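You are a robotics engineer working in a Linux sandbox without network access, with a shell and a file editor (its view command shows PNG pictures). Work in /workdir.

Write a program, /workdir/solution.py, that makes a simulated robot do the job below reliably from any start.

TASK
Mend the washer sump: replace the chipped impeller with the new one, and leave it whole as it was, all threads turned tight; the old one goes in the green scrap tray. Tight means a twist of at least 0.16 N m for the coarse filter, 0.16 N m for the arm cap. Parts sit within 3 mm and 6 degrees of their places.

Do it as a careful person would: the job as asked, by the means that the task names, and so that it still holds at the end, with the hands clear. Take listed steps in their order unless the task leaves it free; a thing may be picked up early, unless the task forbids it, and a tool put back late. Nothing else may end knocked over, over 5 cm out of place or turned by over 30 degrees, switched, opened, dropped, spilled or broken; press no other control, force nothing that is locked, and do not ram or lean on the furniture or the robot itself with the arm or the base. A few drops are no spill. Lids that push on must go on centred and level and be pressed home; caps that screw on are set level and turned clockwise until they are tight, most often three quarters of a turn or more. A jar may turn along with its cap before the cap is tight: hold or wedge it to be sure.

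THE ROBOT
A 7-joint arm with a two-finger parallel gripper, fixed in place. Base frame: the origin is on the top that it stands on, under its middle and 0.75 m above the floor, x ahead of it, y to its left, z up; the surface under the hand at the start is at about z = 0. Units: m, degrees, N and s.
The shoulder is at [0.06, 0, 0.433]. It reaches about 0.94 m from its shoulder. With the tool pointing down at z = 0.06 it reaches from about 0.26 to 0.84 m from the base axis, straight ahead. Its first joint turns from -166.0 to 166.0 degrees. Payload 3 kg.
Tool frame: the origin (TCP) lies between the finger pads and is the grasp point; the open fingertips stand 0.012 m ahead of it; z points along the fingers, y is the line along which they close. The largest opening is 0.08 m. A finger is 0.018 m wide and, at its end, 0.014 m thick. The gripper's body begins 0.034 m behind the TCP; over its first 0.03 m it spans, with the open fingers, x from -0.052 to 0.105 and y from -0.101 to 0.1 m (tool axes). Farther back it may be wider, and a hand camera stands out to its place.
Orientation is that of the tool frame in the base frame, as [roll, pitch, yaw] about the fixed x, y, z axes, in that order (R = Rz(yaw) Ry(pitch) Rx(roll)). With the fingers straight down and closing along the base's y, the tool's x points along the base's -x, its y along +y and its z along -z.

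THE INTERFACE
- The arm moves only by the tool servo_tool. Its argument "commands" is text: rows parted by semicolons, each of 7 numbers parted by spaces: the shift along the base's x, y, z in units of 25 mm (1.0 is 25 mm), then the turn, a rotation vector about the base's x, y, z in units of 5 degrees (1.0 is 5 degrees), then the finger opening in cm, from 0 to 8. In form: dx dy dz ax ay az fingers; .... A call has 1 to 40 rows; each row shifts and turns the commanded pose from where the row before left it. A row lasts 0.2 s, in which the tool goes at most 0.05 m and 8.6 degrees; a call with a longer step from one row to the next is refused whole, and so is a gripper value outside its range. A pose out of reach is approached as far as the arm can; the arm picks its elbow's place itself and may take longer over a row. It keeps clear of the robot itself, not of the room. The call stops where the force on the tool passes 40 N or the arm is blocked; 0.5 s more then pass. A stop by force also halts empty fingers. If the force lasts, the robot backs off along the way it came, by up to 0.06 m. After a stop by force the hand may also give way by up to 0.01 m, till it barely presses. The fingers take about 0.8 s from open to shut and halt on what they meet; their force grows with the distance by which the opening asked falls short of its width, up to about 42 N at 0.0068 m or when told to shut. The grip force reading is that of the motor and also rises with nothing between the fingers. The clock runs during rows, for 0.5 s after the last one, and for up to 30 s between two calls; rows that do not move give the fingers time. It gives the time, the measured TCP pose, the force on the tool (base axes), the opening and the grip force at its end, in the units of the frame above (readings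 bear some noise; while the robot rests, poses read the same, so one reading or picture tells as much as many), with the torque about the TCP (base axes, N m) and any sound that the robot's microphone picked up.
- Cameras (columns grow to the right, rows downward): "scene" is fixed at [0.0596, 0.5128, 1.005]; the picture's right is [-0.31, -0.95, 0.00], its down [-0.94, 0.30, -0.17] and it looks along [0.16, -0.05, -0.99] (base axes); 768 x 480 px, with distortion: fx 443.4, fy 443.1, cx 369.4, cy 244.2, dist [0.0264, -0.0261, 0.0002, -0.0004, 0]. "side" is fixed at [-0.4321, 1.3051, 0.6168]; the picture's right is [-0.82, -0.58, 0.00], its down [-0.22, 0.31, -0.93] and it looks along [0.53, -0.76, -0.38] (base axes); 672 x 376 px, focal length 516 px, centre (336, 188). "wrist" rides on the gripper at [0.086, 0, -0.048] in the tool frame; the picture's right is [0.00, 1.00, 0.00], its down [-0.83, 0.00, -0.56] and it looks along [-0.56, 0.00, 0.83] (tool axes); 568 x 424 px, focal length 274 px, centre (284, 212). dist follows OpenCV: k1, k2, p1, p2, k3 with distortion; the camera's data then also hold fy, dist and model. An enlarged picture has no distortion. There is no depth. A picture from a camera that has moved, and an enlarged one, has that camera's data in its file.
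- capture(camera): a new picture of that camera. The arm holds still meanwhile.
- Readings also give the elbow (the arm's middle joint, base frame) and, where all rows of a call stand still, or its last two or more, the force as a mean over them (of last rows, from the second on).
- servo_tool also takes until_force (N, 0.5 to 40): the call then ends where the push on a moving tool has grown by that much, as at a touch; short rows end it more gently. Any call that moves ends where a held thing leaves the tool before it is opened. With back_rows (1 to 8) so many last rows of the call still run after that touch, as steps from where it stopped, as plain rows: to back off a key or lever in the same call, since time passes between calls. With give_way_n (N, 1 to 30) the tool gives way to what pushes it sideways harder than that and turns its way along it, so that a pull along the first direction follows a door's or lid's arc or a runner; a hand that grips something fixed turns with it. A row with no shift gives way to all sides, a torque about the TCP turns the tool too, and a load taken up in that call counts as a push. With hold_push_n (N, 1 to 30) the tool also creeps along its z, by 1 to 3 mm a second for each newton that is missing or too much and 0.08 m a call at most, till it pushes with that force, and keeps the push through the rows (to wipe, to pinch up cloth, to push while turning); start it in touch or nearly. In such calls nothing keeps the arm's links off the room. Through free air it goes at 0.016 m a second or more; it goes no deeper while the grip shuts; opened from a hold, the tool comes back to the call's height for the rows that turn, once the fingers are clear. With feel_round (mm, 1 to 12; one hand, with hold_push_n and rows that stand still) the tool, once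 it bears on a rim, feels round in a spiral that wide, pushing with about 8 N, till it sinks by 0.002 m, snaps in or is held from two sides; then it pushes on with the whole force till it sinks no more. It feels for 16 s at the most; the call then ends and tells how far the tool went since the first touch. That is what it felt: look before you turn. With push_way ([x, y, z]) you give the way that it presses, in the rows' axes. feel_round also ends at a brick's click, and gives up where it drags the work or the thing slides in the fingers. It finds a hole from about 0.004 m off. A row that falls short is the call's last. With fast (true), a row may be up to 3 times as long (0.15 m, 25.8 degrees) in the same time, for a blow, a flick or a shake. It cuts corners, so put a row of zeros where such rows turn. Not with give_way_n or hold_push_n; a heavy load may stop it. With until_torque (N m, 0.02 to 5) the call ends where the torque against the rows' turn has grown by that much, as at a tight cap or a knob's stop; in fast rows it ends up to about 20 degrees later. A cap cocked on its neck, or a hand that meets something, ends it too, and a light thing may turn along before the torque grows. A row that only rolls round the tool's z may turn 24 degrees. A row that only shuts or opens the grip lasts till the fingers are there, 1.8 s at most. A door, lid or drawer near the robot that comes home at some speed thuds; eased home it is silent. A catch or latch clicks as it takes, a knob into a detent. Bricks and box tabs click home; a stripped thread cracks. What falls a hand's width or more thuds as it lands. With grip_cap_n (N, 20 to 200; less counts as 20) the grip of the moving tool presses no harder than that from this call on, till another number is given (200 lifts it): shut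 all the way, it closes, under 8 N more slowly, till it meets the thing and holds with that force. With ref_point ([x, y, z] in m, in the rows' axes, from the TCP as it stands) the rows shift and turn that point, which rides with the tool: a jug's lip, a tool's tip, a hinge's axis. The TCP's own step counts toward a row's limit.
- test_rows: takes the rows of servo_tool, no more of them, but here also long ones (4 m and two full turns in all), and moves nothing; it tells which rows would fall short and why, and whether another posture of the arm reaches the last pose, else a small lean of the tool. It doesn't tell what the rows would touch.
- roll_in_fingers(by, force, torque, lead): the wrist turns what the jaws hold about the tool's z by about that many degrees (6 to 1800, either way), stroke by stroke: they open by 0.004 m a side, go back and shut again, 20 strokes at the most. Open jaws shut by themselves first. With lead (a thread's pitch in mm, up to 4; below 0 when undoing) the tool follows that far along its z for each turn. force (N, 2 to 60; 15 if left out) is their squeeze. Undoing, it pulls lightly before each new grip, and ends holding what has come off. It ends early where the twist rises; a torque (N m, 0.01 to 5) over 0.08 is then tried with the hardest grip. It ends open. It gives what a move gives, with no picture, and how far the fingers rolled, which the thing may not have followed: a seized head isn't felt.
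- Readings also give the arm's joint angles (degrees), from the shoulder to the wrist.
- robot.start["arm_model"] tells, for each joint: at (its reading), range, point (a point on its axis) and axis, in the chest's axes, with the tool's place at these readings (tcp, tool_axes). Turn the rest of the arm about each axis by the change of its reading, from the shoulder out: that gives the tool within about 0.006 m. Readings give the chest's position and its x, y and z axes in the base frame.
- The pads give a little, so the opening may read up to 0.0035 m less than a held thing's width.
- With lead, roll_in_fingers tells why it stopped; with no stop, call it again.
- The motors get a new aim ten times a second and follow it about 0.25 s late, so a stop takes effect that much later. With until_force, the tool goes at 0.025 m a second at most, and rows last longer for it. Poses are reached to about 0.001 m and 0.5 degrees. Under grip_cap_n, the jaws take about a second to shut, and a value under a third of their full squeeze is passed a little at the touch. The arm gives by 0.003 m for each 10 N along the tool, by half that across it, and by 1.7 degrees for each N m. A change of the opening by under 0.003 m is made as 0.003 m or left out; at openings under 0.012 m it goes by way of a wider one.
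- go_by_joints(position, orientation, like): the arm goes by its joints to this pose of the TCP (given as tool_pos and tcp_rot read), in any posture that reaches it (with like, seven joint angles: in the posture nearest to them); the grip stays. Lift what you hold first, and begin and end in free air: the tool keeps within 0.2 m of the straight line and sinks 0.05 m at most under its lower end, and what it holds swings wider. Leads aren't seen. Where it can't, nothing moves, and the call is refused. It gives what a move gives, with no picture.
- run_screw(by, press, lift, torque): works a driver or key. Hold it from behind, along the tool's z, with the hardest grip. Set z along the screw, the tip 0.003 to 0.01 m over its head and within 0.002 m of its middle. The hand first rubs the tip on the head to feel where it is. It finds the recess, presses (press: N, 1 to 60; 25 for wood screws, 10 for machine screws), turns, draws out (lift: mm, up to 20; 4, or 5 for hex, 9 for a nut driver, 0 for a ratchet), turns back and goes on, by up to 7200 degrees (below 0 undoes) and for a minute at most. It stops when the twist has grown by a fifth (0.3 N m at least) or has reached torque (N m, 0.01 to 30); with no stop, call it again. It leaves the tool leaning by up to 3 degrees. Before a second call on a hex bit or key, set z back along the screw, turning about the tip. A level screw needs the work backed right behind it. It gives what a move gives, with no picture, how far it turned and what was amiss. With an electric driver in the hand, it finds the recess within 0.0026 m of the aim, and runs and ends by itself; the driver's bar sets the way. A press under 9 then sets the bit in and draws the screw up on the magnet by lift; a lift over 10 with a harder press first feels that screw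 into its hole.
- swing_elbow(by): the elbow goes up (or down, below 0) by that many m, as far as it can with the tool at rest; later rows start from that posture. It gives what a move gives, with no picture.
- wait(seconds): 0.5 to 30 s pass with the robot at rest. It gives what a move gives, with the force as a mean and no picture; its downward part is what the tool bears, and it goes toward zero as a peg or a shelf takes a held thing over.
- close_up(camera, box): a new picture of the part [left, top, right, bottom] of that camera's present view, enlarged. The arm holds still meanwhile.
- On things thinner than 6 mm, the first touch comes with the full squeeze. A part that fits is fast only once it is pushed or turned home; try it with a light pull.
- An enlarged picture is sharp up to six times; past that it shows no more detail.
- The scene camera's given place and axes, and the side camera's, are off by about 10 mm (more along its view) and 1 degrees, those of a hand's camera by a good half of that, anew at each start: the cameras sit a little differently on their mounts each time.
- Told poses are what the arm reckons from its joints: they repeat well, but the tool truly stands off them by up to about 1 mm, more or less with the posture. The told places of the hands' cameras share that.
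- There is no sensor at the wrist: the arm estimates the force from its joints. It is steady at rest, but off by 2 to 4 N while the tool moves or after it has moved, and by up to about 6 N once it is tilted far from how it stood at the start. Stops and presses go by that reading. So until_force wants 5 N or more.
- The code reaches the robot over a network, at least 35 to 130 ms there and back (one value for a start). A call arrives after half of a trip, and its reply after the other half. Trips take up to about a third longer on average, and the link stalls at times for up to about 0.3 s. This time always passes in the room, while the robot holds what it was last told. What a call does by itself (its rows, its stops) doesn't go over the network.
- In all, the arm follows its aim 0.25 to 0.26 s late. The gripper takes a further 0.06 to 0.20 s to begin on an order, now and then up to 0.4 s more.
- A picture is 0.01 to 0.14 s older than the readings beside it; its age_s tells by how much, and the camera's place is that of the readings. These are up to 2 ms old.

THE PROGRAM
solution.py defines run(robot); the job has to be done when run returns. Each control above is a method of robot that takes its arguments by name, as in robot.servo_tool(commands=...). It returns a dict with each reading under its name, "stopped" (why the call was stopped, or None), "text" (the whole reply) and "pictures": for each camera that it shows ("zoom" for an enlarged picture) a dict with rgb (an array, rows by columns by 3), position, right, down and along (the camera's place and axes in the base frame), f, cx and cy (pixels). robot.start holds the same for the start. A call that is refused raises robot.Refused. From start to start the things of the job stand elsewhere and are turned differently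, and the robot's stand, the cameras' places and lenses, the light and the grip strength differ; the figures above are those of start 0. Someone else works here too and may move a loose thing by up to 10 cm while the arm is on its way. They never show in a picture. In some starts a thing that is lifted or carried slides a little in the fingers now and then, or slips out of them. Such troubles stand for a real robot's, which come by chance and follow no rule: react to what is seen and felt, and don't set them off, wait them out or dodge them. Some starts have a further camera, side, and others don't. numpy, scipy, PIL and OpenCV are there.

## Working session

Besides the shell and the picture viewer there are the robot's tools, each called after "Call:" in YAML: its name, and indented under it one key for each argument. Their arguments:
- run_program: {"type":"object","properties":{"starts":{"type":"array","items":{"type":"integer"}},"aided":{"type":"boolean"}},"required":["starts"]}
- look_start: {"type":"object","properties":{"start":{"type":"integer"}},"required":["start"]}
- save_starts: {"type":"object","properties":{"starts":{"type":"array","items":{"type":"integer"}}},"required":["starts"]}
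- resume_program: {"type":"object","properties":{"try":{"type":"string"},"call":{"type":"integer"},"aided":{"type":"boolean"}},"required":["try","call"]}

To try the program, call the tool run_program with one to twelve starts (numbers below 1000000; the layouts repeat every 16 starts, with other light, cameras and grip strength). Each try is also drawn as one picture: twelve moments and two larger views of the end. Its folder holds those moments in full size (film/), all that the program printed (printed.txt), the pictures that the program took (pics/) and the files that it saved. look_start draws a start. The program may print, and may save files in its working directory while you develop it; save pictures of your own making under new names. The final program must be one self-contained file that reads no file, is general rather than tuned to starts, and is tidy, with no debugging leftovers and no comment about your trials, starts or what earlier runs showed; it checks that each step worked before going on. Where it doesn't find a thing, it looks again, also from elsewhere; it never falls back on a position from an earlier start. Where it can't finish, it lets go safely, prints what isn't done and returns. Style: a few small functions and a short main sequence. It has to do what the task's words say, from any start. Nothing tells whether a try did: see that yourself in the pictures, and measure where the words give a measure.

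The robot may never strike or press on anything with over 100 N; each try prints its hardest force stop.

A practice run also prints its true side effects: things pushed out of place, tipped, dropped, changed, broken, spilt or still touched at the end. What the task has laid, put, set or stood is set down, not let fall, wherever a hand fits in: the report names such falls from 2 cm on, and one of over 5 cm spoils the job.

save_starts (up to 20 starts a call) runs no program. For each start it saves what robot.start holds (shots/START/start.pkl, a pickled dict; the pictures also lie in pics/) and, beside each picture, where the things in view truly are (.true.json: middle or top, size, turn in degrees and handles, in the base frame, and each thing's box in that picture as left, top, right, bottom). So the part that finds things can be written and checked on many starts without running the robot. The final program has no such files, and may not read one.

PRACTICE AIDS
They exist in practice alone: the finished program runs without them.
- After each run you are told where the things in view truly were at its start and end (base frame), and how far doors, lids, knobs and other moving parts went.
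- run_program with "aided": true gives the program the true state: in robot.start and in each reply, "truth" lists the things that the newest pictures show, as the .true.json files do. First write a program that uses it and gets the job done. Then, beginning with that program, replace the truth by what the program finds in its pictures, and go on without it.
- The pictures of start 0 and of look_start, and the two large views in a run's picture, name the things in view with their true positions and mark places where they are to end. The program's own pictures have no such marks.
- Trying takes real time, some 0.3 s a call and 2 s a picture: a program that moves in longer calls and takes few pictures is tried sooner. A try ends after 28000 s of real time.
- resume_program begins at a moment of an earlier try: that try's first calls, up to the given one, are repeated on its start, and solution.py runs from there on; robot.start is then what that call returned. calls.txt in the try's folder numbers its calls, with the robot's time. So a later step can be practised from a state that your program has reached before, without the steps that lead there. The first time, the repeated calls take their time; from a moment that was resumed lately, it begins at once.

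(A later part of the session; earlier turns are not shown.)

View /workdir/pics/all_scene.png

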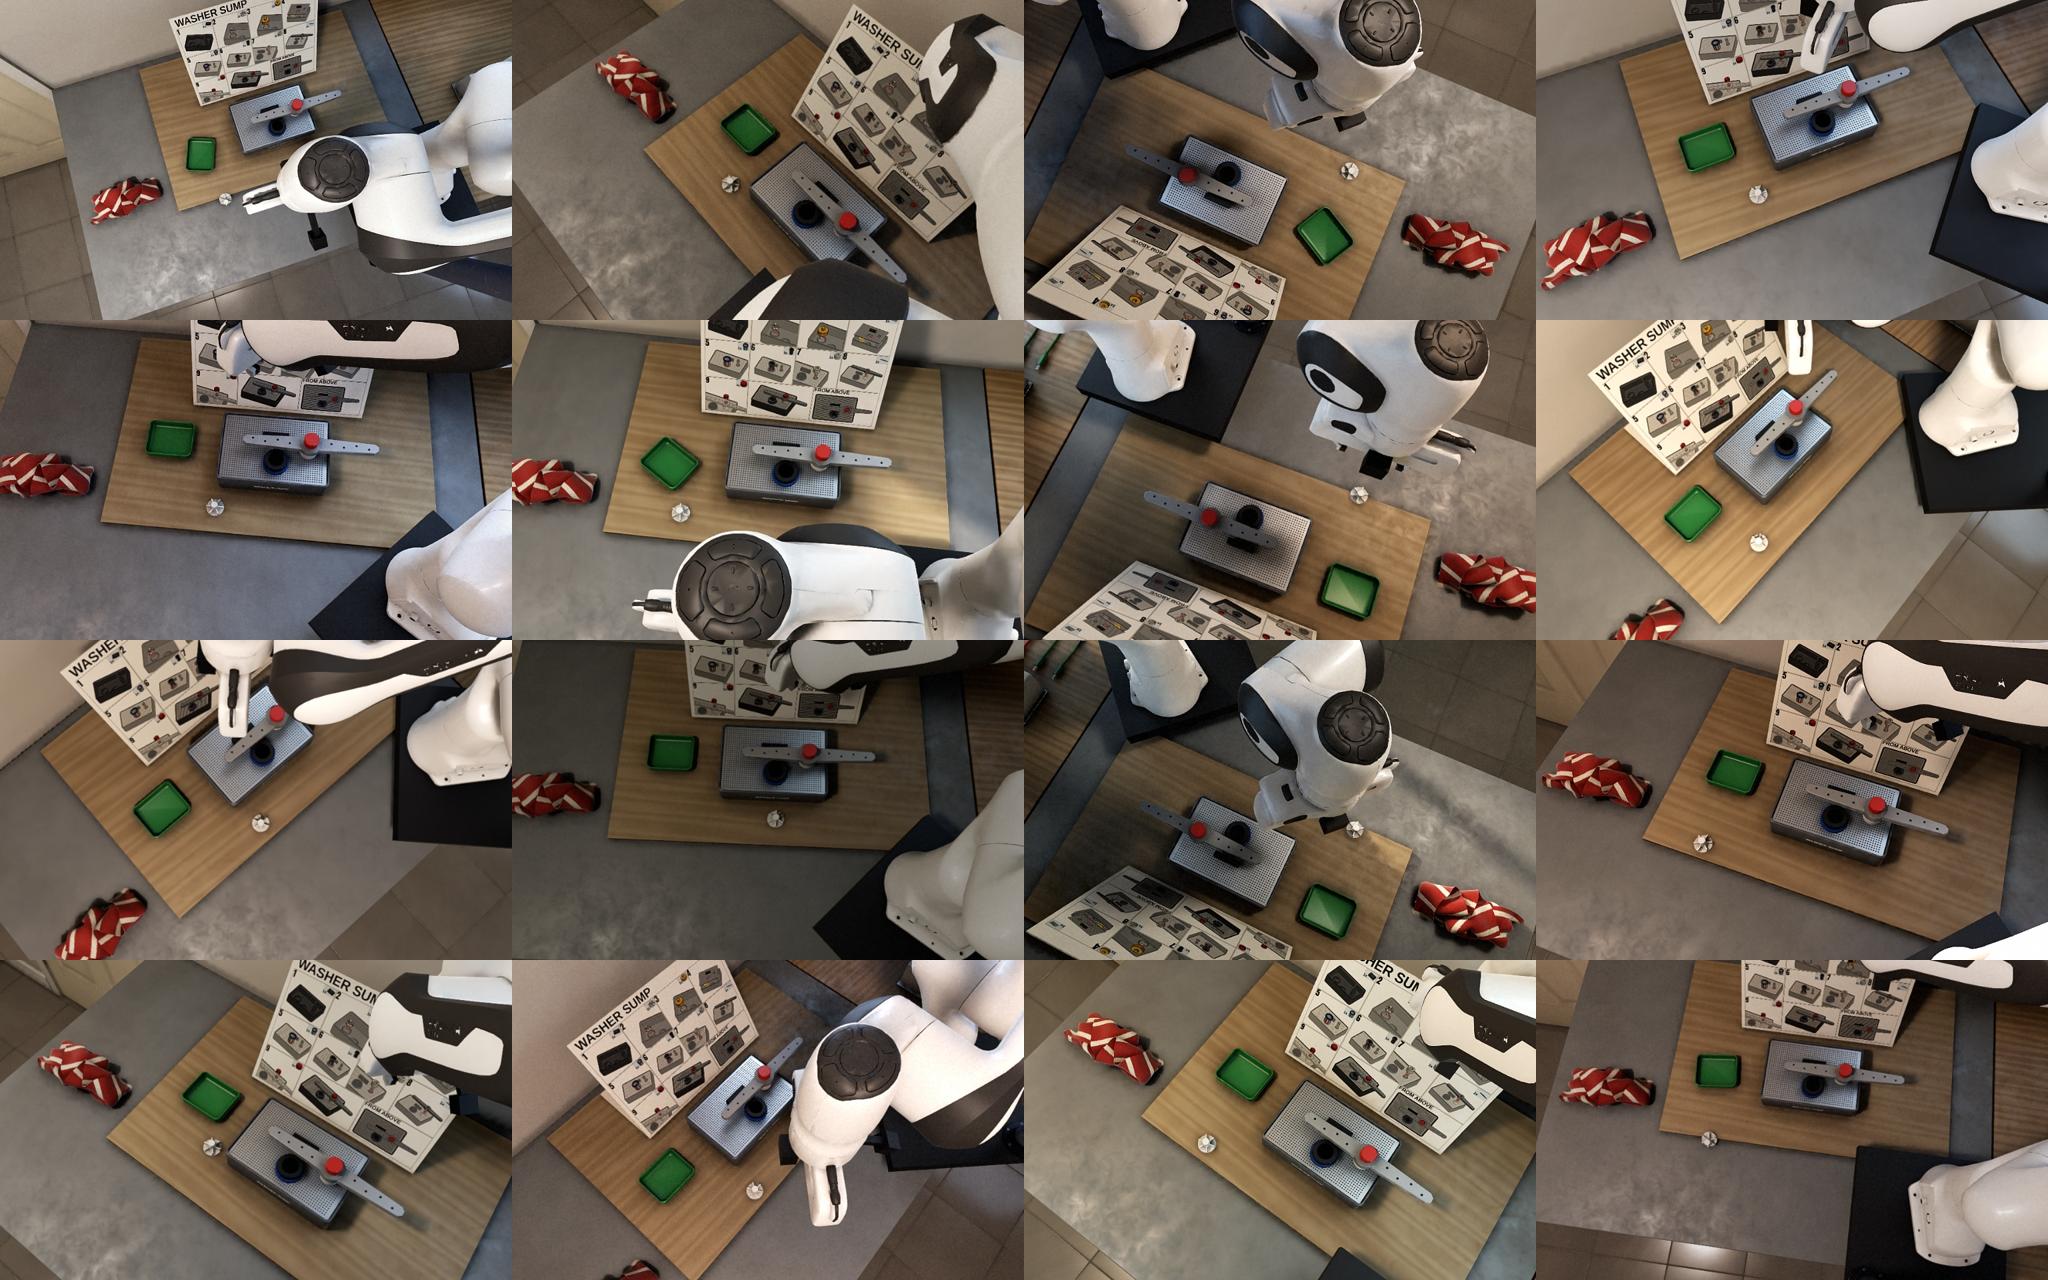

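View /workdir/pics/all_wrist.png

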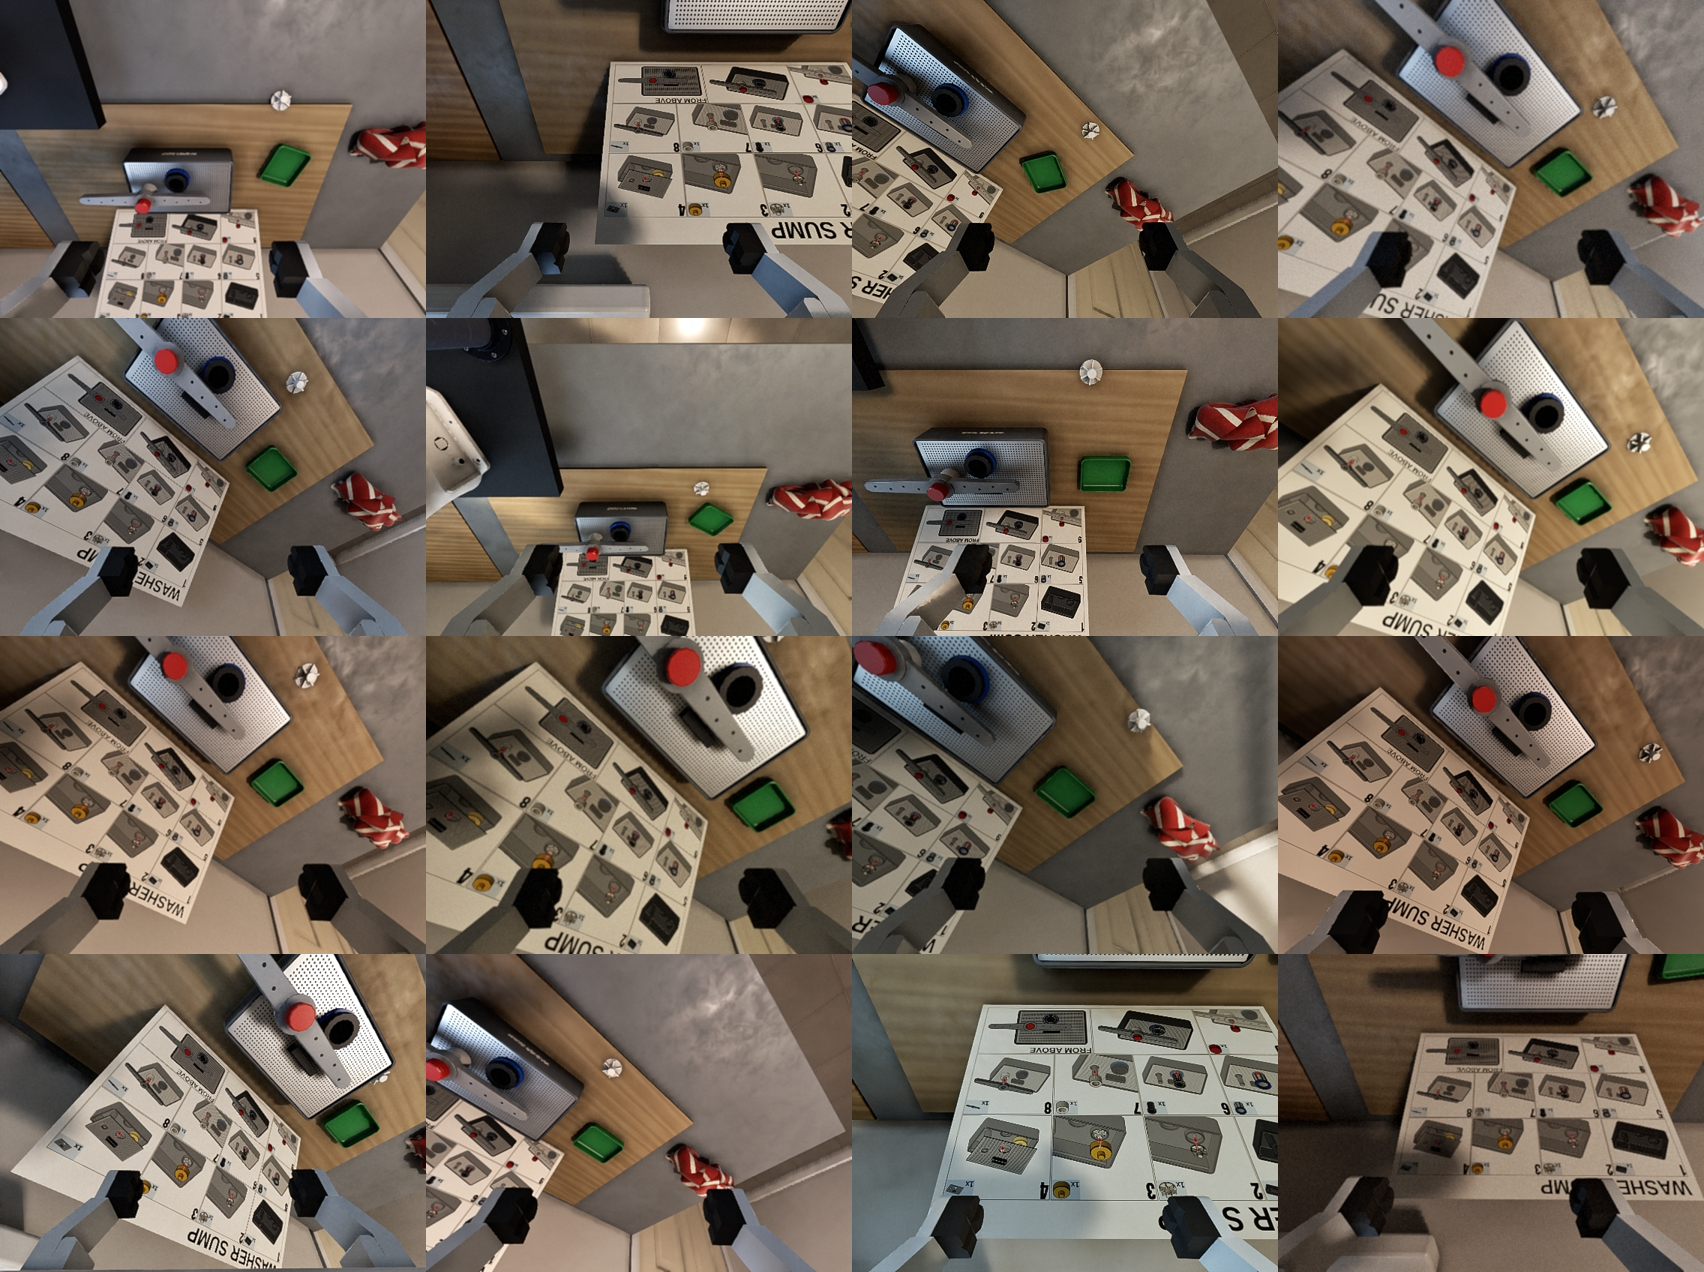

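```bash
cd /workdir; mkdir -p dev; cat > dev/base.py <<'EOF'
import numpy as np, cv2
from scipy.spatial.transform import Rotation as Rot

def down(yaw, tilt=0.0):
    """tool x points along heading yaw (deg), z down"""
    a=np.radians(yaw); x=np.array([np.cos(a),np.sin(a),0]); z=np.array([0,0,-1.]); y=np.cross(z,x)
    R=np.c_[x,y,z]
    return R@Rot.from_euler('y',tilt,degrees=True).as_matrix()

class Arm:
    def __init__(s,robot):
        s.r=robot; s.last=robot.start; s.g=8.0
    @property
    def p(s): return np.array(s.last['tool_pos'],float)
    @property
    def R(s): return Rot.from_euler('xyz',s.last['tcp_rot'],degrees=True).as_matrix()
    def rows(s,d,rv,n,g):
        return ['%.4f %.4f %.4f %.4f %.4f %.4f %.2f'%(*(d/n/0.025),*(rv/n/5),g)]*n
    def go(s,p=None,R=None,g=None,step=0.03,astep=8,hold=0,**kw):
        if g is not None: s.g=g
        d=np.zeros(3) if p is None else np.array(p)-s.p
        rv=np.zeros(3) if R is None else Rot.from_matrix(R@s.R.T).as_rotvec(degrees=True)
        n=max(1,int(np.ceil(max(np.linalg.norm(d)/step,np.linalg.norm(rv)/astep))))
        n=min(n,40-hold)
        rows=s.rows(d,rv,n,s.g)+s.rows(np.zeros(3),np.zeros(3),1,s.g)*hold
        s.last=s.r.servo_tool(commands=';'.join(rows),**kw)
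        return s.last
    def show(s,tag=''):
        l=s.last
        print(tag,'t',l['t'],'p',l['tool_pos'],'r',l['tcp_rot'],'F',l['ft_force'],'T',l['ft_torque'],'w',l['gripper_width'],l['gripper_force'],'stop',l['stopped'], 'J',l.get('joint angles'))
EOF
cat dev/base.py > solution.py; cat >> solution.py <<'EOF'

def run(robot):
    A=Arm(robot)
    print(robot.start.keys()); print(robot.start.get('truth'))
    r=robot.close_up(camera='scene',box=[300,0,560,170]); print(r['text'])
    # start 4: sump (0.472,0.019) yaw -135
    u=np.array([np.cos(np.radians(-135)),np.sin(np.radians(-135)),0]); v=np.array([-u[1],u[0],0]); c=np.array([0.472,0.019,0])
    r=A.go(c+[0,0,0.35]-0.0*v,down(135)); print(r['text']); print(r.keys(), r['pictures'].keys())
    r=robot.capture(camera='wrist'); print(r['text'])
    r=A.go(c+[0,0,0.30]+0.03*v,down(135)); A.show()
    r=robot.capture(camera='wrist')
    for b in ([120,140,300,275],[270,140,450,275],[120,240,300,375],[270,240,450,375]):
        r=robot.close_up(camera='wrist',box=b)
    print(r['text']); print({k:(v if k!='rgb' else v.shape) for k,v in r['pictures']['zoom'].items()})
    r=A.go(c+[0,0,0.22]-0.06*v,down(135)); A.show()
    r=robot.capture(camera='wrist')
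    r=robot.close_up(camera='wrist',box=[100,60,468,336])
    r=A.go(c+[0,0,0.15]-0.12*v,down(135,-20)); A.show()
    r=robot.capture(camera='wrist')
    r=robot.close_up(camera='wrist',box=[100,60,468,336])
EOF
```

```text
(no output)
```

Call:
run_program:
  starts: [4]
  aided: true

```text
start 4: the program ran to its end; ended at 10 s after 15 calls; force stops 0; side effects: none; picture: runs/002_start4/film.png
truly, at the start (base frame, m): new impeller middle [0.465, 0.201, 0.025], turned 105.0 degrees; flat sieve middle [0.472, 0.019, 0.08], turned -135.0 degrees; fine filter middle [0.443, 0.042, 0.053], turned -135.0 degrees; bearing ring middle [0.418, -0.035, 0.085], turned -135.0 degrees; spray arm middle [0.418, -0.035, 0.107], turned -135.0 degrees; coarse filter middle [0.443, 0.042, 0.06], turned -135.0 degrees; arm cap middle [0.418, -0.035, 0.125], turned -135.0 degrees; scrap tray top [0.666, 0.178, 0.016], turned -135.0 degrees; washer sump middle [0.472, 0.019, 0.07], turned -135.0 degrees; leaflet middle [0.632, -0.141, 0.145], turned -135.0 degrees; dishwasher sump board middle [0.521, -0.031, 0.006], turned -135.0 degrees
truly, at the end (base frame, m): new impeller middle [0.465, 0.201, 0.025], turned 105.0 degrees; flat sieve middle [0.472, 0.019, 0.08], turned -135.0 degrees; fine filter middle [0.443, 0.042, 0.053], turned -135.0 degrees; bearing ring middle [0.418, -0.035, 0.085], turned -135.0 degrees; spray arm middle [0.418, -0.035, 0.107], turned -135.0 degrees; coarse filter middle [0.443, 0.042, 0.06], turned -135.0 degrees; arm cap middle [0.418, -0.035, 0.125], turned -135.0 degrees; scrap tray top [0.666, 0.178, 0.016], turned -135.0 degrees; washer sump middle [0.472, 0.019, 0.07], turned -135.0 degrees; dishwasher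 sump board middle [0.521, -0.031, 0.006], turned -135.0 degrees; green scrap tray middle [0.666, 0.178, 0.023], turned -135.0 degrees; leaflet middle [0.632, -0.141, 0.145], turned -135.0 degrees
: [0.072, 0.098]}, {'name': 'spray arm', 'centre': [0.418, -0.035, 0.107], 'size': [0.296, 0.048, 0.017], 'yaw': -135.0, 'tilt': 0, 'foot_top_z': [0.098, 0.115]}, {'name': 'coarse filter', 'centre': [0.443, 0.042, 0.06], 'size': [0.052, 0.052, 0.071], 'yaw': -135.0, 'tilt': 0, 'foot_top_z': [0.024, 0.095]}, {'name': 'arm cap', 'centre': [0.418, -0.035, 0.125], 'size': [0.032, 0.032, 0.018], 'yaw': -135.0, 'tilt': 0, 'foot_top_z': [0.116, 0.134]}, {'name': 'scrap tray', 'top': [0.666, 0.178, 0.016], 'size': [0.104, 0.084], 'yaw': -135.0}, {'name': 'washer sump', 'centre': [0.472, 0.019, 0.07], 'size': [0.25, 0.17, 0.116], 'yaw': -135.0, 'tilt': 0, 'foot_top_z': [0.012, 0.128]}, {'name': 'leaflet', 'centre': [0.632, -0.141, 0.145], 'size': [0.42, 0.193, 0.265], 'yaw': -135.0, 'tilt': 0, 'foot_top_z': [0.012, 0.277]}, {'name': 'dishwasher sump board', 'centre': [0.521, -0.031, 0.006], 'size': [0.76, 0.52, 0.012], 'yaw': -135.0, 'tilt': 0, 'foot_top_z': [0.0, 0.012]}]
2.83 times; it has an f, cx and cy of its own
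t: 1.9
tool_pos: [0.4725, 0.019, 0.3501]
tcp_rot: [-179.9, 0.1, 134.7]
ft_force: [-0.7, -0.6, 0.9]
ft_torque: [0.01, 0.06, 0.04]
gripper_width: 0.08
gripper_force: 0.1
joint angles: [-4.8, -16.9, 7.6, 149.9, 2.8, 46.9, 45.8]
elbow: [0.047, 0.0118, 0.7589]
joints allow a turn about the tool's z of: [80.0, -300.0]
chest position: [0.0001, -0.0001, 0.4332]
chest axes: [[1.0, 0.0, 0.0], [0.0, 1.0, 0.0], [0.0, 0.0, 1.0]]
dict_keys(['stopped', 'text', 't', 'tool_pos', 'tcp_rot', 'ft_force', 'ft_torque', 'gripper_width', 'gripper_force', 'joint angles', 'elbow', "joints allow a turn about the tool's z of", 'chest position', 'chest axes', 'truth', 'pictures']) dict_keys([])
taken
 t 3.1 p [0.4925, -0.0028, 0.2995] r [179.8, -0.1, 135.6] F [-1.4, 1.8, 1.7] T [-0.32, -0.01, 0.08] w 0.08 0.1 stop None J [-6.3, -7.3, 6.0, 149.0, 1.7, 38.2, 42.7]
3.14 times; it has an f, cx and cy of its own
{'position': array([0.4312, 0.0568, 0.3485]), 'right': array([0.7002, 0.7139, 0.005 ]), 'down': array([ 0.5888, -0.5815,  0.5615]), 'along': array([ 0.4037, -0.3902, -0.8275]), 'f': 860.1, 'cx': 45.3, 'cy': -87.9, 'age_s': 0.045, 'rgb': (424, 568, 3)}
 t 5.3 p [0.4291, 0.0618, 0.2202] r [-179.8, 0.1, 135.0] F [1.6, 1.3, 0.8] T [-0.12, 0.18, -0.06] w 0.08 0.1 stop None J [-2.0, -2.9, 11.9, 160.9, 1.0, 22.0, 54.0]
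 t 9.4 p [0.3875, 0.1033, 0.1502] r [179.8, 20.0, 134.5] F [0.7, 2.7, 2.3] T [-0.28, 0.22, 0.01] w 0.08 0.1 stop None J [-69.4, -44.2, 121.6, 157.9, 87.5, 17.1, 16.7]
```

```bash
cd /workdir; ls -R runs/002_start4; cat runs/002_start4/calls.txt
```

```text
runs/002_start4:
calls.txt
film
film.png
pics
printed.txt
solution.py

runs/002_start4/film:
00_0s.png
01_0s.png
02_0s.png
03_5s.png
04_5s.png
05_5s.png
06_5s.png
07_5s.png
08_5s.png
09_10s.png
10_10s.png
11_10s.png

runs/002_start4/pics:
000_scene.json
000_scene.png
000_side.json
000_side.png
000_wrist.json
000_wrist.png
001_zoom.json
001_zoom.png
003_wrist.json
003_wrist.png
005_wrist.json
005_wrist.png
006_zoom.json
006_zoom.png
007_zoom.json
007_zoom.png
008_zoom.json
008_zoom.png
009_zoom.json
009_zoom.png
012_wrist.json
012_wrist.png
013_zoom.json
013_zoom.png
015_wrist.json
015_wrist.png
016_zoom.json
016_zoom.png
1 0.1 s close_up
2 1.9 s servo_tool
3 2.0 s capture
4 3.1 s servo_tool
5 3.2 s capture
6 3.3 s close_up
7 3.5 s close_up
8 3.6 s close_up
9 3.7 s close_up
10 5.3 s servo_tool
11 5.5 s capture
12 5.6 s close_up
13 9.4 s servo_tool
14 9.6 s capture
15 9.7 s close_up
```

View /workdir/runs/002_start4/film.png

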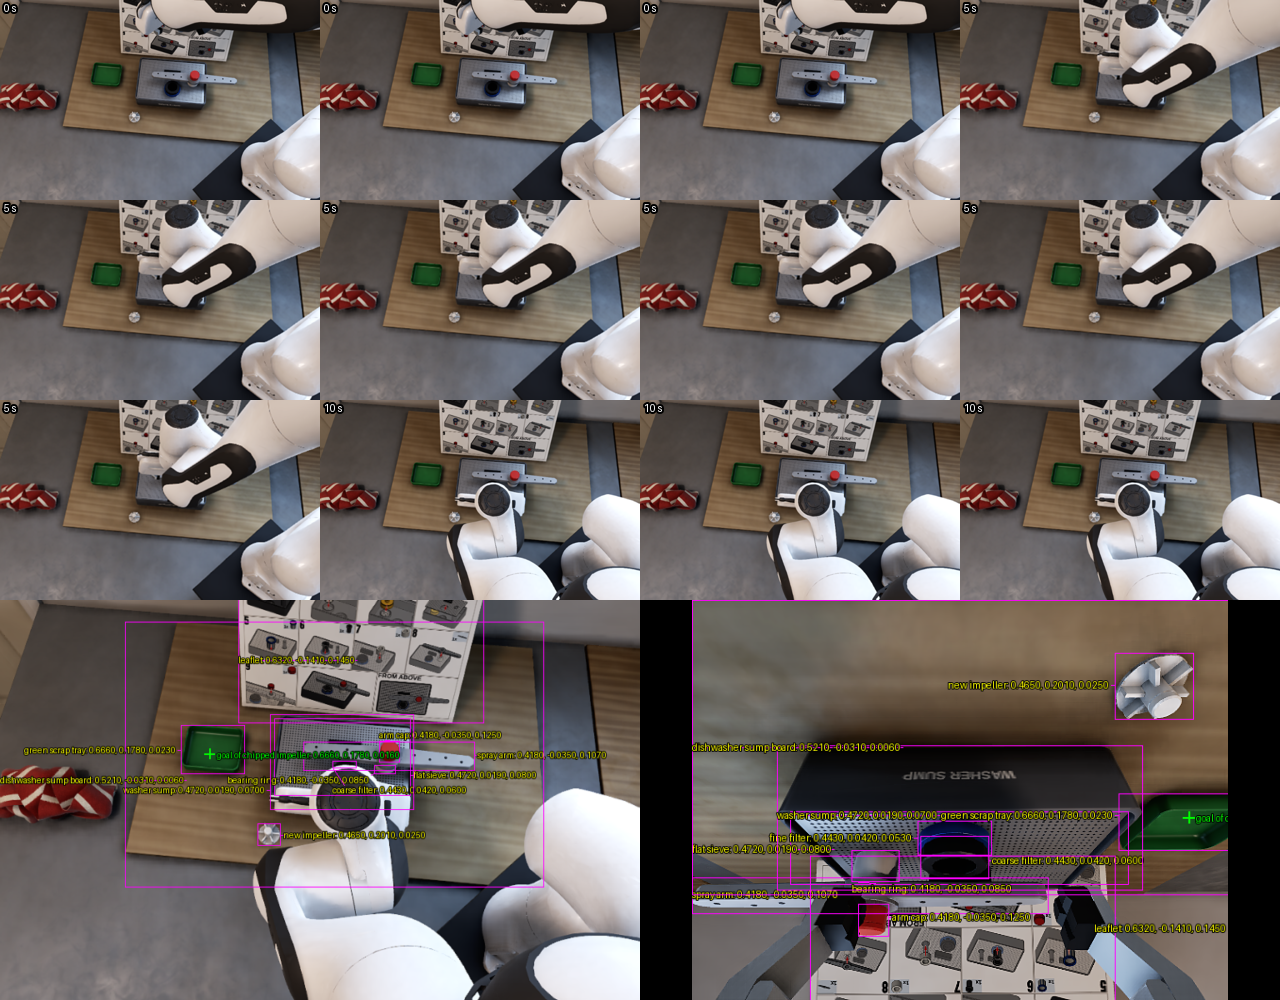

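```bash
cd /workdir; python3 -c "
from PIL import Image
d='runs/002_start4/pics/'
M=Image.new('RGB',(568*2,424*2))
for i,n in enumerate(['006','007','008','009']):
    M.paste(Image.open(d+n+'_zoom.png'),((i%2)*568,(i//2)*424))
M.rotate(180).resize((1704,1272),Image.LANCZOS).save('pics/leaf.png')
M=Image.new('RGB',(568*3,424*2))
for i,n in enumerate(['003_wrist','005_wrist','012_wrist','013_zoom','015_wrist','016_zoom']):
    M.paste(Image.open(d+n+'.png').rotate(180),((i%3)*568,(i//3)*424))
M.save('pics/v.png')
"
```

```text
(no output)
```

View /workdir/pics/leaf.png

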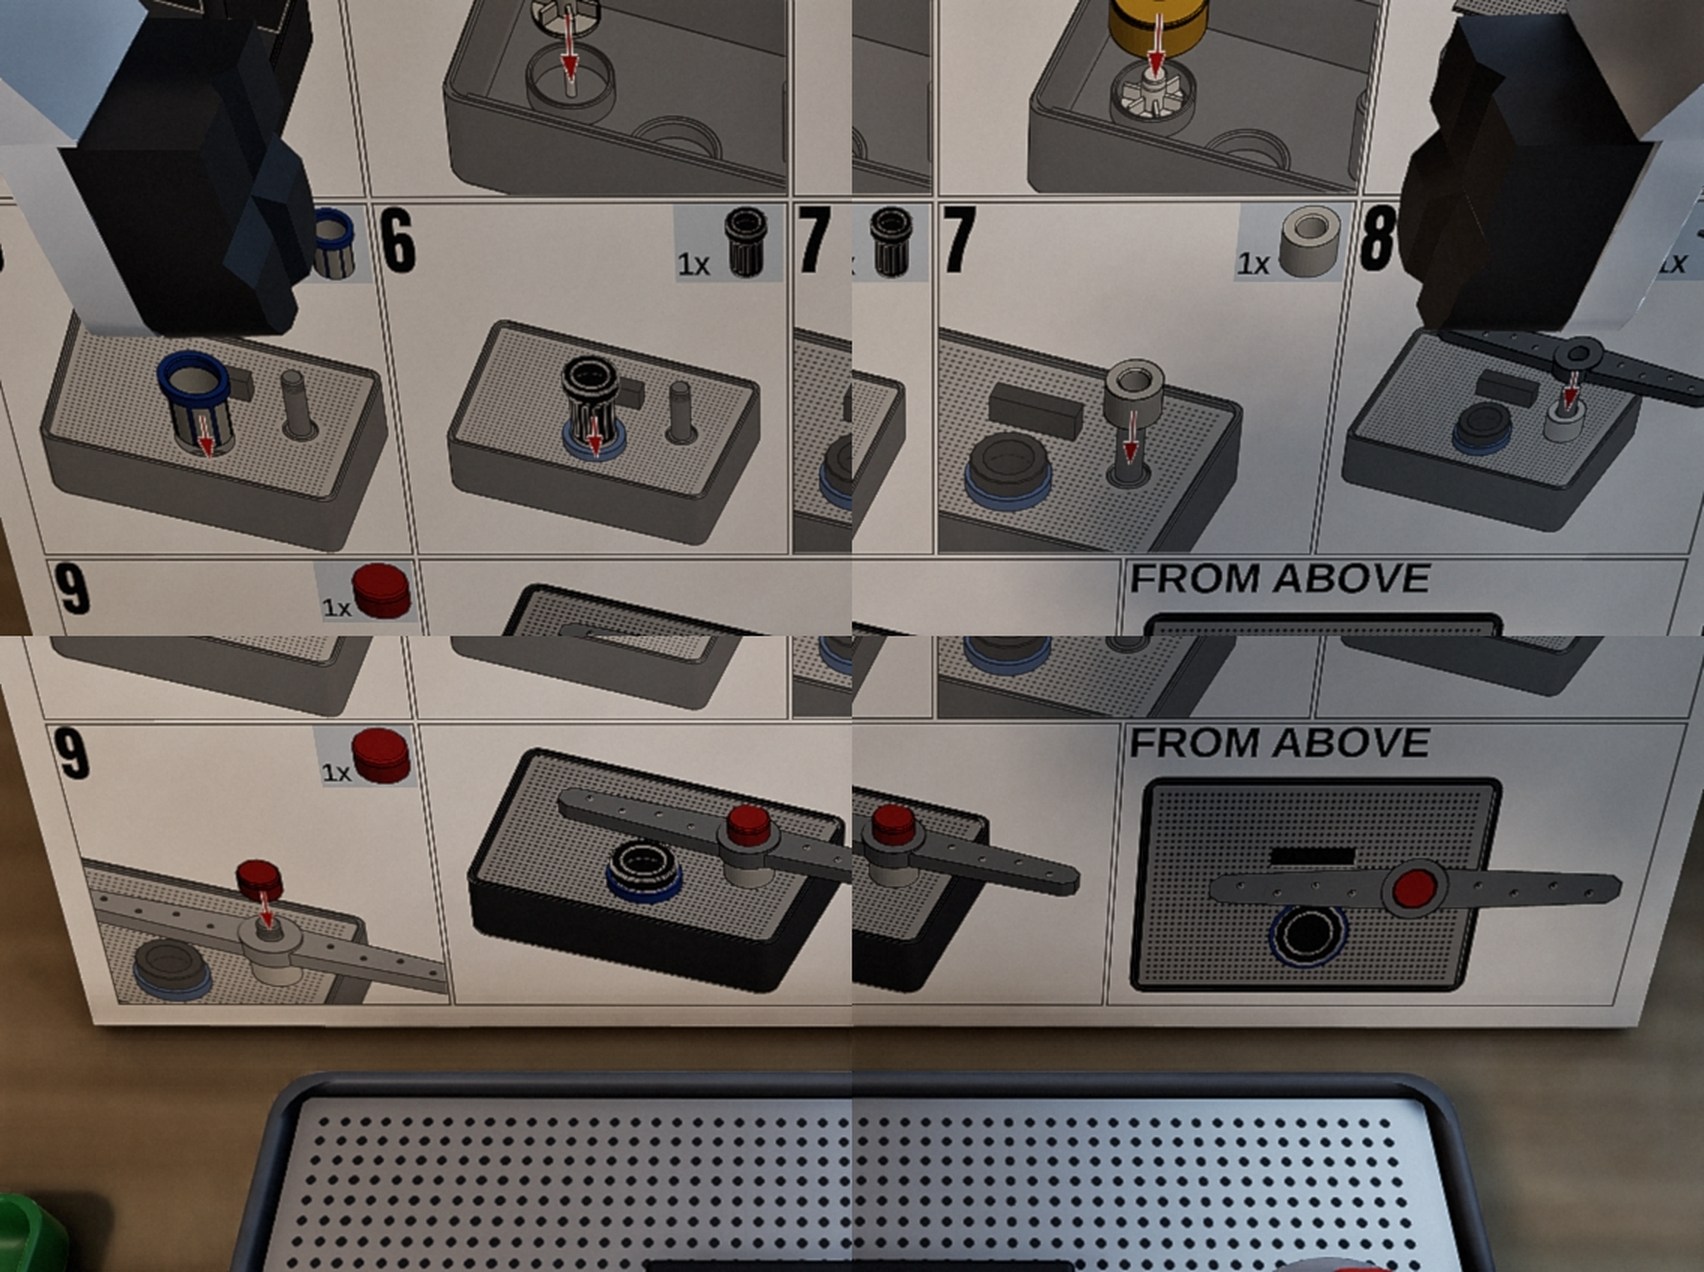

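View /workdir/pics/v.png

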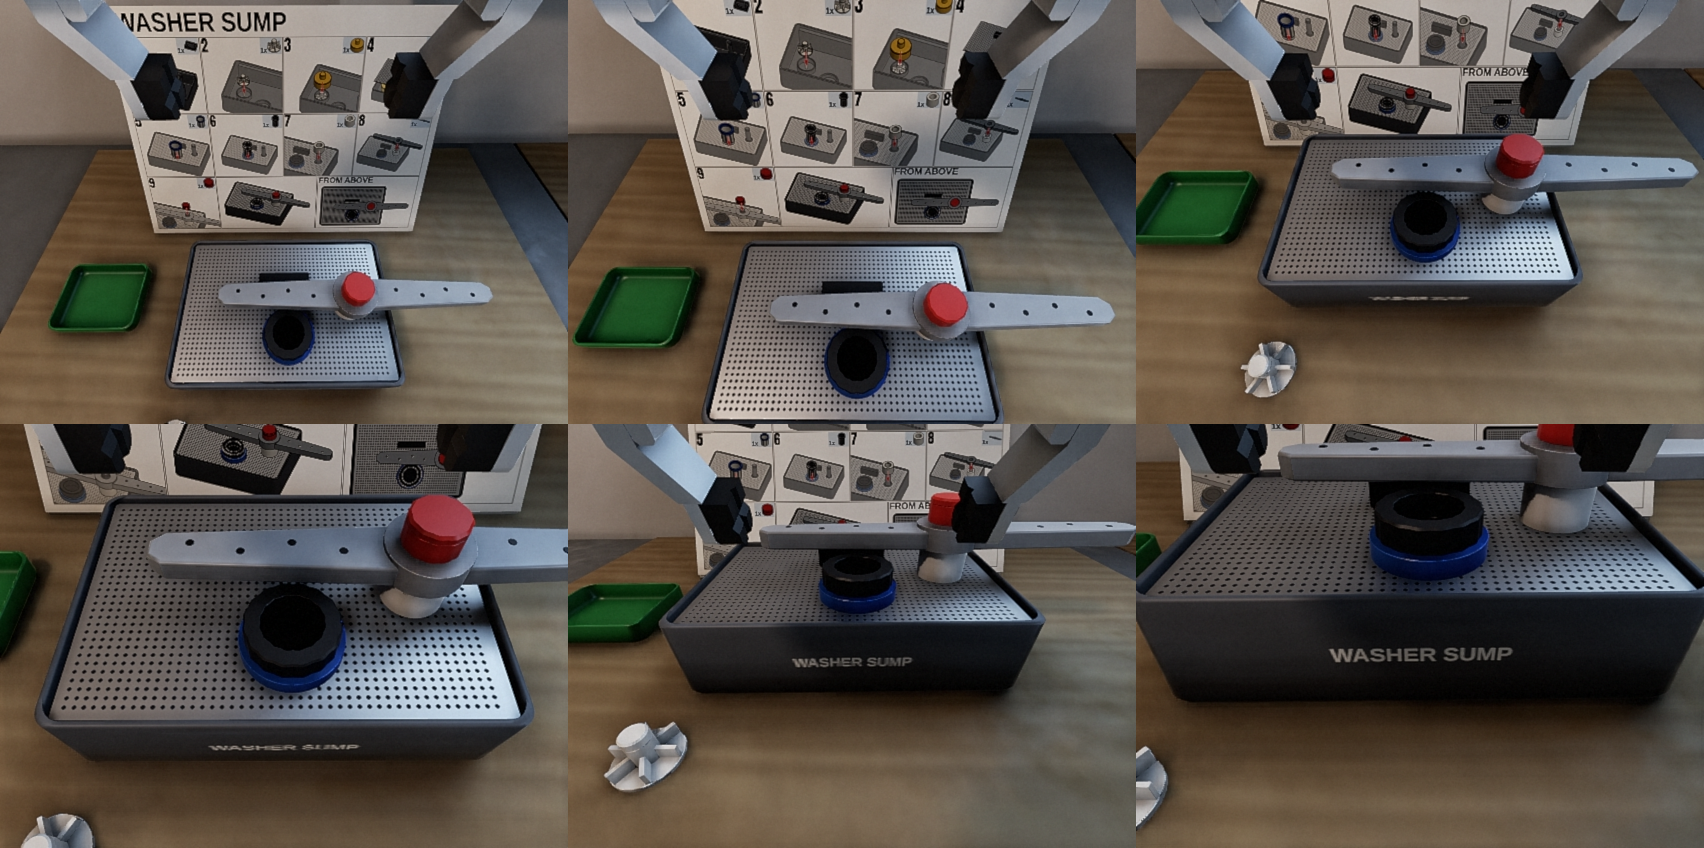

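```bash
cd /workdir; cat >> dev/base.py <<'EOF'

class Sump:
    def __init__(s,c,yaw):
        s.c=np.array([c[0],c[1],0.]); s.yaw=yaw; a=np.radians(yaw)
        s.u=np.array([np.cos(a),np.sin(a),0]); s.v=np.array([-np.sin(a),np.cos(a),0])
    def P(s,u,v,z): return s.c+u*s.u+v*s.v+[0,0,z]
    def R(s,turn=0,tilt=0): return down(s.yaw-90+turn,tilt)
    def loc(s,p):
        d=np.array(p)-s.c; return np.round([d@s.u,d@s.v,d[2]],4)
def truth(r,S=None):
    for t in r.get('truth') or []:
        c=t.get('centre',t.get('top'))
        print('     ',t['name'],S.loc(c) if S else c,t['size'],t['yaw'],t.get('tilt'),t.get('foot_top_z'))
def zoom_at(robot,A,p,half=0.04):
    """close-up about world point p"""
    R=A.R; c=A.p+R@[0.086,0,-0.048]
    rt=R@[0,1,0]; dn=R@[-0.8273,0,-0.5616]; al=R@[-0.5616,0,0.8273]
    d=np.array(p)-c; z=d@al; x=284+274*(d@rt)/z; y=212+274*(d@dn)/z
    h=min(211,max(36,274*half/z)); w=h*568/424
    x=np.clip(x,w,568-w); y=np.clip(y,h,424-h)
    return robot.close_up(camera='wrist',box=[int(x-w),int(y-h),int(x+w),int(y+h)])
EOF
cat dev/base.py > solution.py; cat >> solution.py <<'EOF'

def run(robot):
    A=Arm(robot); S=Sump([0.4716,0.0191],-135)
    A.go(S.P(-0.0,0.08,0.36),S.R(),hold=2)
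    zoom_at(robot,A,S.P(-0.05,0.235,0.2),0.05)
    zoom_at(robot,A,S.P(0.05,0.235,0.2),0.05)
    A.go(S.P(0.1,0.08,0.36),S.R(),hold=2)
    zoom_at(robot,A,S.P(0.15,0.235,0.2),0.05)
    A.go(S.P(0.076,0,0.2),S.R(),g=5,hold=2); A.show()
    A.go(S.P(0.076,0,0.130),S.R(),g=5,step=0.01,hold=2); A.show()
    A.go(S.P(0.076,0,0.130),S.R(),g=5,step=0.01,hold=2); A.show()
    robot.capture(camera='wrist')
    A.go(g=0,hold=5); A.show('grip'); print(A.last['text'])
    for i in range(12):
        r=robot.servo_tool(commands='0 0 0 0 0 1 0;0 0 0 0 0 1 0;0 0 0 0 0 1 0;0 0 0 0 0 1 0;0 0 0 0 0 0 0;0 0 0 0 0 0 0'); A.last=r; A.show('turn')
    r=robot.capture(camera='wrist'); truth(r,S)
EOF
```

```text
(no output)
```

Call:
run_program:
  starts: [4]
  aided: true

```text
start 4: the program ran to its end; ended at 35 s after 23 calls; force stops 0; side effects: dw nut is still touched; picture: runs/003_start4/film.png
truly, at the start (base frame, m): new impeller middle [0.465, 0.201, 0.025], turned 105.0 degrees; flat sieve middle [0.472, 0.019, 0.08], turned -135.0 degrees; fine filter middle [0.443, 0.042, 0.053], turned -135.0 degrees; bearing ring middle [0.418, -0.035, 0.085], turned -135.0 degrees; spray arm middle [0.418, -0.035, 0.107], turned -135.0 degrees; coarse filter middle [0.443, 0.042, 0.06], turned -135.0 degrees; arm cap middle [0.418, -0.035, 0.125], turned -135.0 degrees; scrap tray top [0.666, 0.178, 0.016], turned -135.0 degrees; washer sump middle [0.472, 0.019, 0.07], turned -135.0 degrees; leaflet middle [0.632, -0.141, 0.145], turned -135.0 degrees; dishwasher sump board middle [0.521, -0.031, 0.006], turned -135.0 degrees
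truly, at the end (base frame, m): new impeller middle [0.465, 0.201, 0.025], turned 105.0 degrees; flat sieve middle [0.472, 0.019, 0.08], turned -135.0 degrees; fine filter middle [0.443, 0.042, 0.053], turned -135.0 degrees; bearing ring middle [0.418, -0.035, 0.085], turned -135.0 degrees; spray arm middle [0.418, -0.035, 0.107], turned -135.0 degrees; coarse filter middle [0.443, 0.042, 0.06], turned -135.0 degrees; arm cap middle [0.418, -0.035, 0.127], turned 105.0 degrees; scrap tray top [0.666, 0.178, 0.016], turned -135.0 degrees; washer sump middle [0.472, 0.019, 0.07], turned -135.0 degrees; dishwasher sump board middle [0.521, -0.03, 0.006], turned -135.0 degrees; leaflet middle [0.632, -0.141, 0.145], turned -135.0 degrees; green scrap tray middle [0.666, 0.178, 0.023], turned -135.0 degrees
8.7, 159.5, -29.8, 4.9, -18.1]
turn t 21.9 p [0.4176, -0.0348, 0.1306] r [-179.9, 0.1, -125.3] F [-1.8, -2.3, 2.9] T [-0.13, 0.09, 0.02] w 0.0312 35.3 stop None J [-26.4, 16.7, 12.1, 158.8, -35.9, 5.8, -33.8]
turn t 23.8 p [0.4177, -0.0349, 0.1307] r [-179.9, 0.2, -105.2] F [-2.4, -1.2, 5.2] T [-0.07, 0.0, 0.01] w 0.0312 35.2 stop None J [-31.1, 17.3, 15.6, 158.2, -41.3, 6.7, -49.9]
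turn t 25.6 p [0.4178, -0.0349, 0.1308] r [-179.9, 0.2, -85.2] F [-1.0, -1.0, 5.3] T [-0.04, 0.08, 0.14] w 0.0312 35.3 stop None J [-35.8, 17.9, 19.4, 157.5, -45.9, 7.9, -66.6]
turn t 27.4 p [0.4179, -0.0348, 0.131] r [-179.8, 0.1, -65.1] F [0.0, -1.9, 6.7] T [-0.17, 0.25, 0.12] w 0.0312 35.0 stop None J [-40.3, 18.6, 23.0, 156.9, -50.0, 9.1, -83.7]
turn t 29.2 p [0.418, -0.0348, 0.1311] r [180.0, 0.1, -45.3] F [0.7, -2.6, 4.5] T [-0.12, 0.23, 0.01] w 0.0312 35.4 stop None J [-46.1, 19.7, 28.0, 156.2, -55.0, 11.0, -99.8]
turn t 31.0 p [0.4179, -0.0346, 0.1313] r [179.8, 0.1, -25.4] F [1.7, -1.9, 4.2] T [-0.25, 0.18, -0.06] w 0.0312 35.4 stop None J [-49.8, 20.5, 31.3, 155.7, -57.8, 12.6, -117.6]
turn t 32.9 p [0.4179, -0.0345, 0.1315] r [179.7, 0.4, -5.1] F [-0.8, 0.7, 4.9] T [-0.52, 0.16, 0.0] w 0.0312 34.7 stop None J [-53.4, 21.4, 34.5, 155.2, -60.3, 14.2, -136.0]
turn t 34.7 p [0.4179, -0.0344, 0.1316] r [179.8, 0.3, 14.6] F [-0.2, 1.4, 6.8] T [-0.3, 0.2, 0.06] w 0.0312 34.9 stop None J [-56.6, 22.4, 37.3, 154.9, -63.0, 15.3, -153.9]
      new impeller [-0.124  -0.1333  0.025 ] [0.04, 0.04, 0.025] 105.0 0 [0.012, 0.037]
      flat sieve [-0.0002  0.0004  0.08  ] [0.237, 0.158, 0.024] -135.0 0 [0.068, 0.092]
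      fine filter [ 0.004  -0.0364  0.053 ] [0.058, 0.058, 0.058] -135.0 0 [0.024, 0.082]
      bearing ring [0.0762 0.0004 0.085 ] [0.038, 0.038, 0.026] -135.0 0 [0.072, 0.098]
      spray arm [0.0762 0.0004 0.107 ] [0.296, 0.048, 0.017] -135.0 0 [0.098, 0.115]
      coarse filter [ 0.004  -0.0364  0.06  ] [0.052, 0.052, 0.071] -135.0 0 [0.024, 0.095]
      arm cap [0.0762 0.0004 0.127 ] [0.032, 0.032, 0.018] 105.0 0 [0.118, 0.136]
      scrap tray [-0.2498  0.0251  0.016 ] [0.104, 0.084] -135.0 None None
      washer sump [-0.0002  0.0004  0.07  ] [0.25, 0.17, 0.116] -135.0 0 [0.012, 0.128]
      dishwasher sump board [-0.0002  0.0697  0.006 ] [0.76, 0.52, 0.012] -135.0 0 [0.0, 0.012]
      leaflet [-2.000e-04  2.266e-01  1.450e-01] [0.42, 0.193, 0.265] -135.0 0 [0.012, 0.277]
      green scrap tray [-0.2498  0.0251  0.023 ] [0.11, 0.09, 0.022] -135.0 0 [0.012, 0.034]
```

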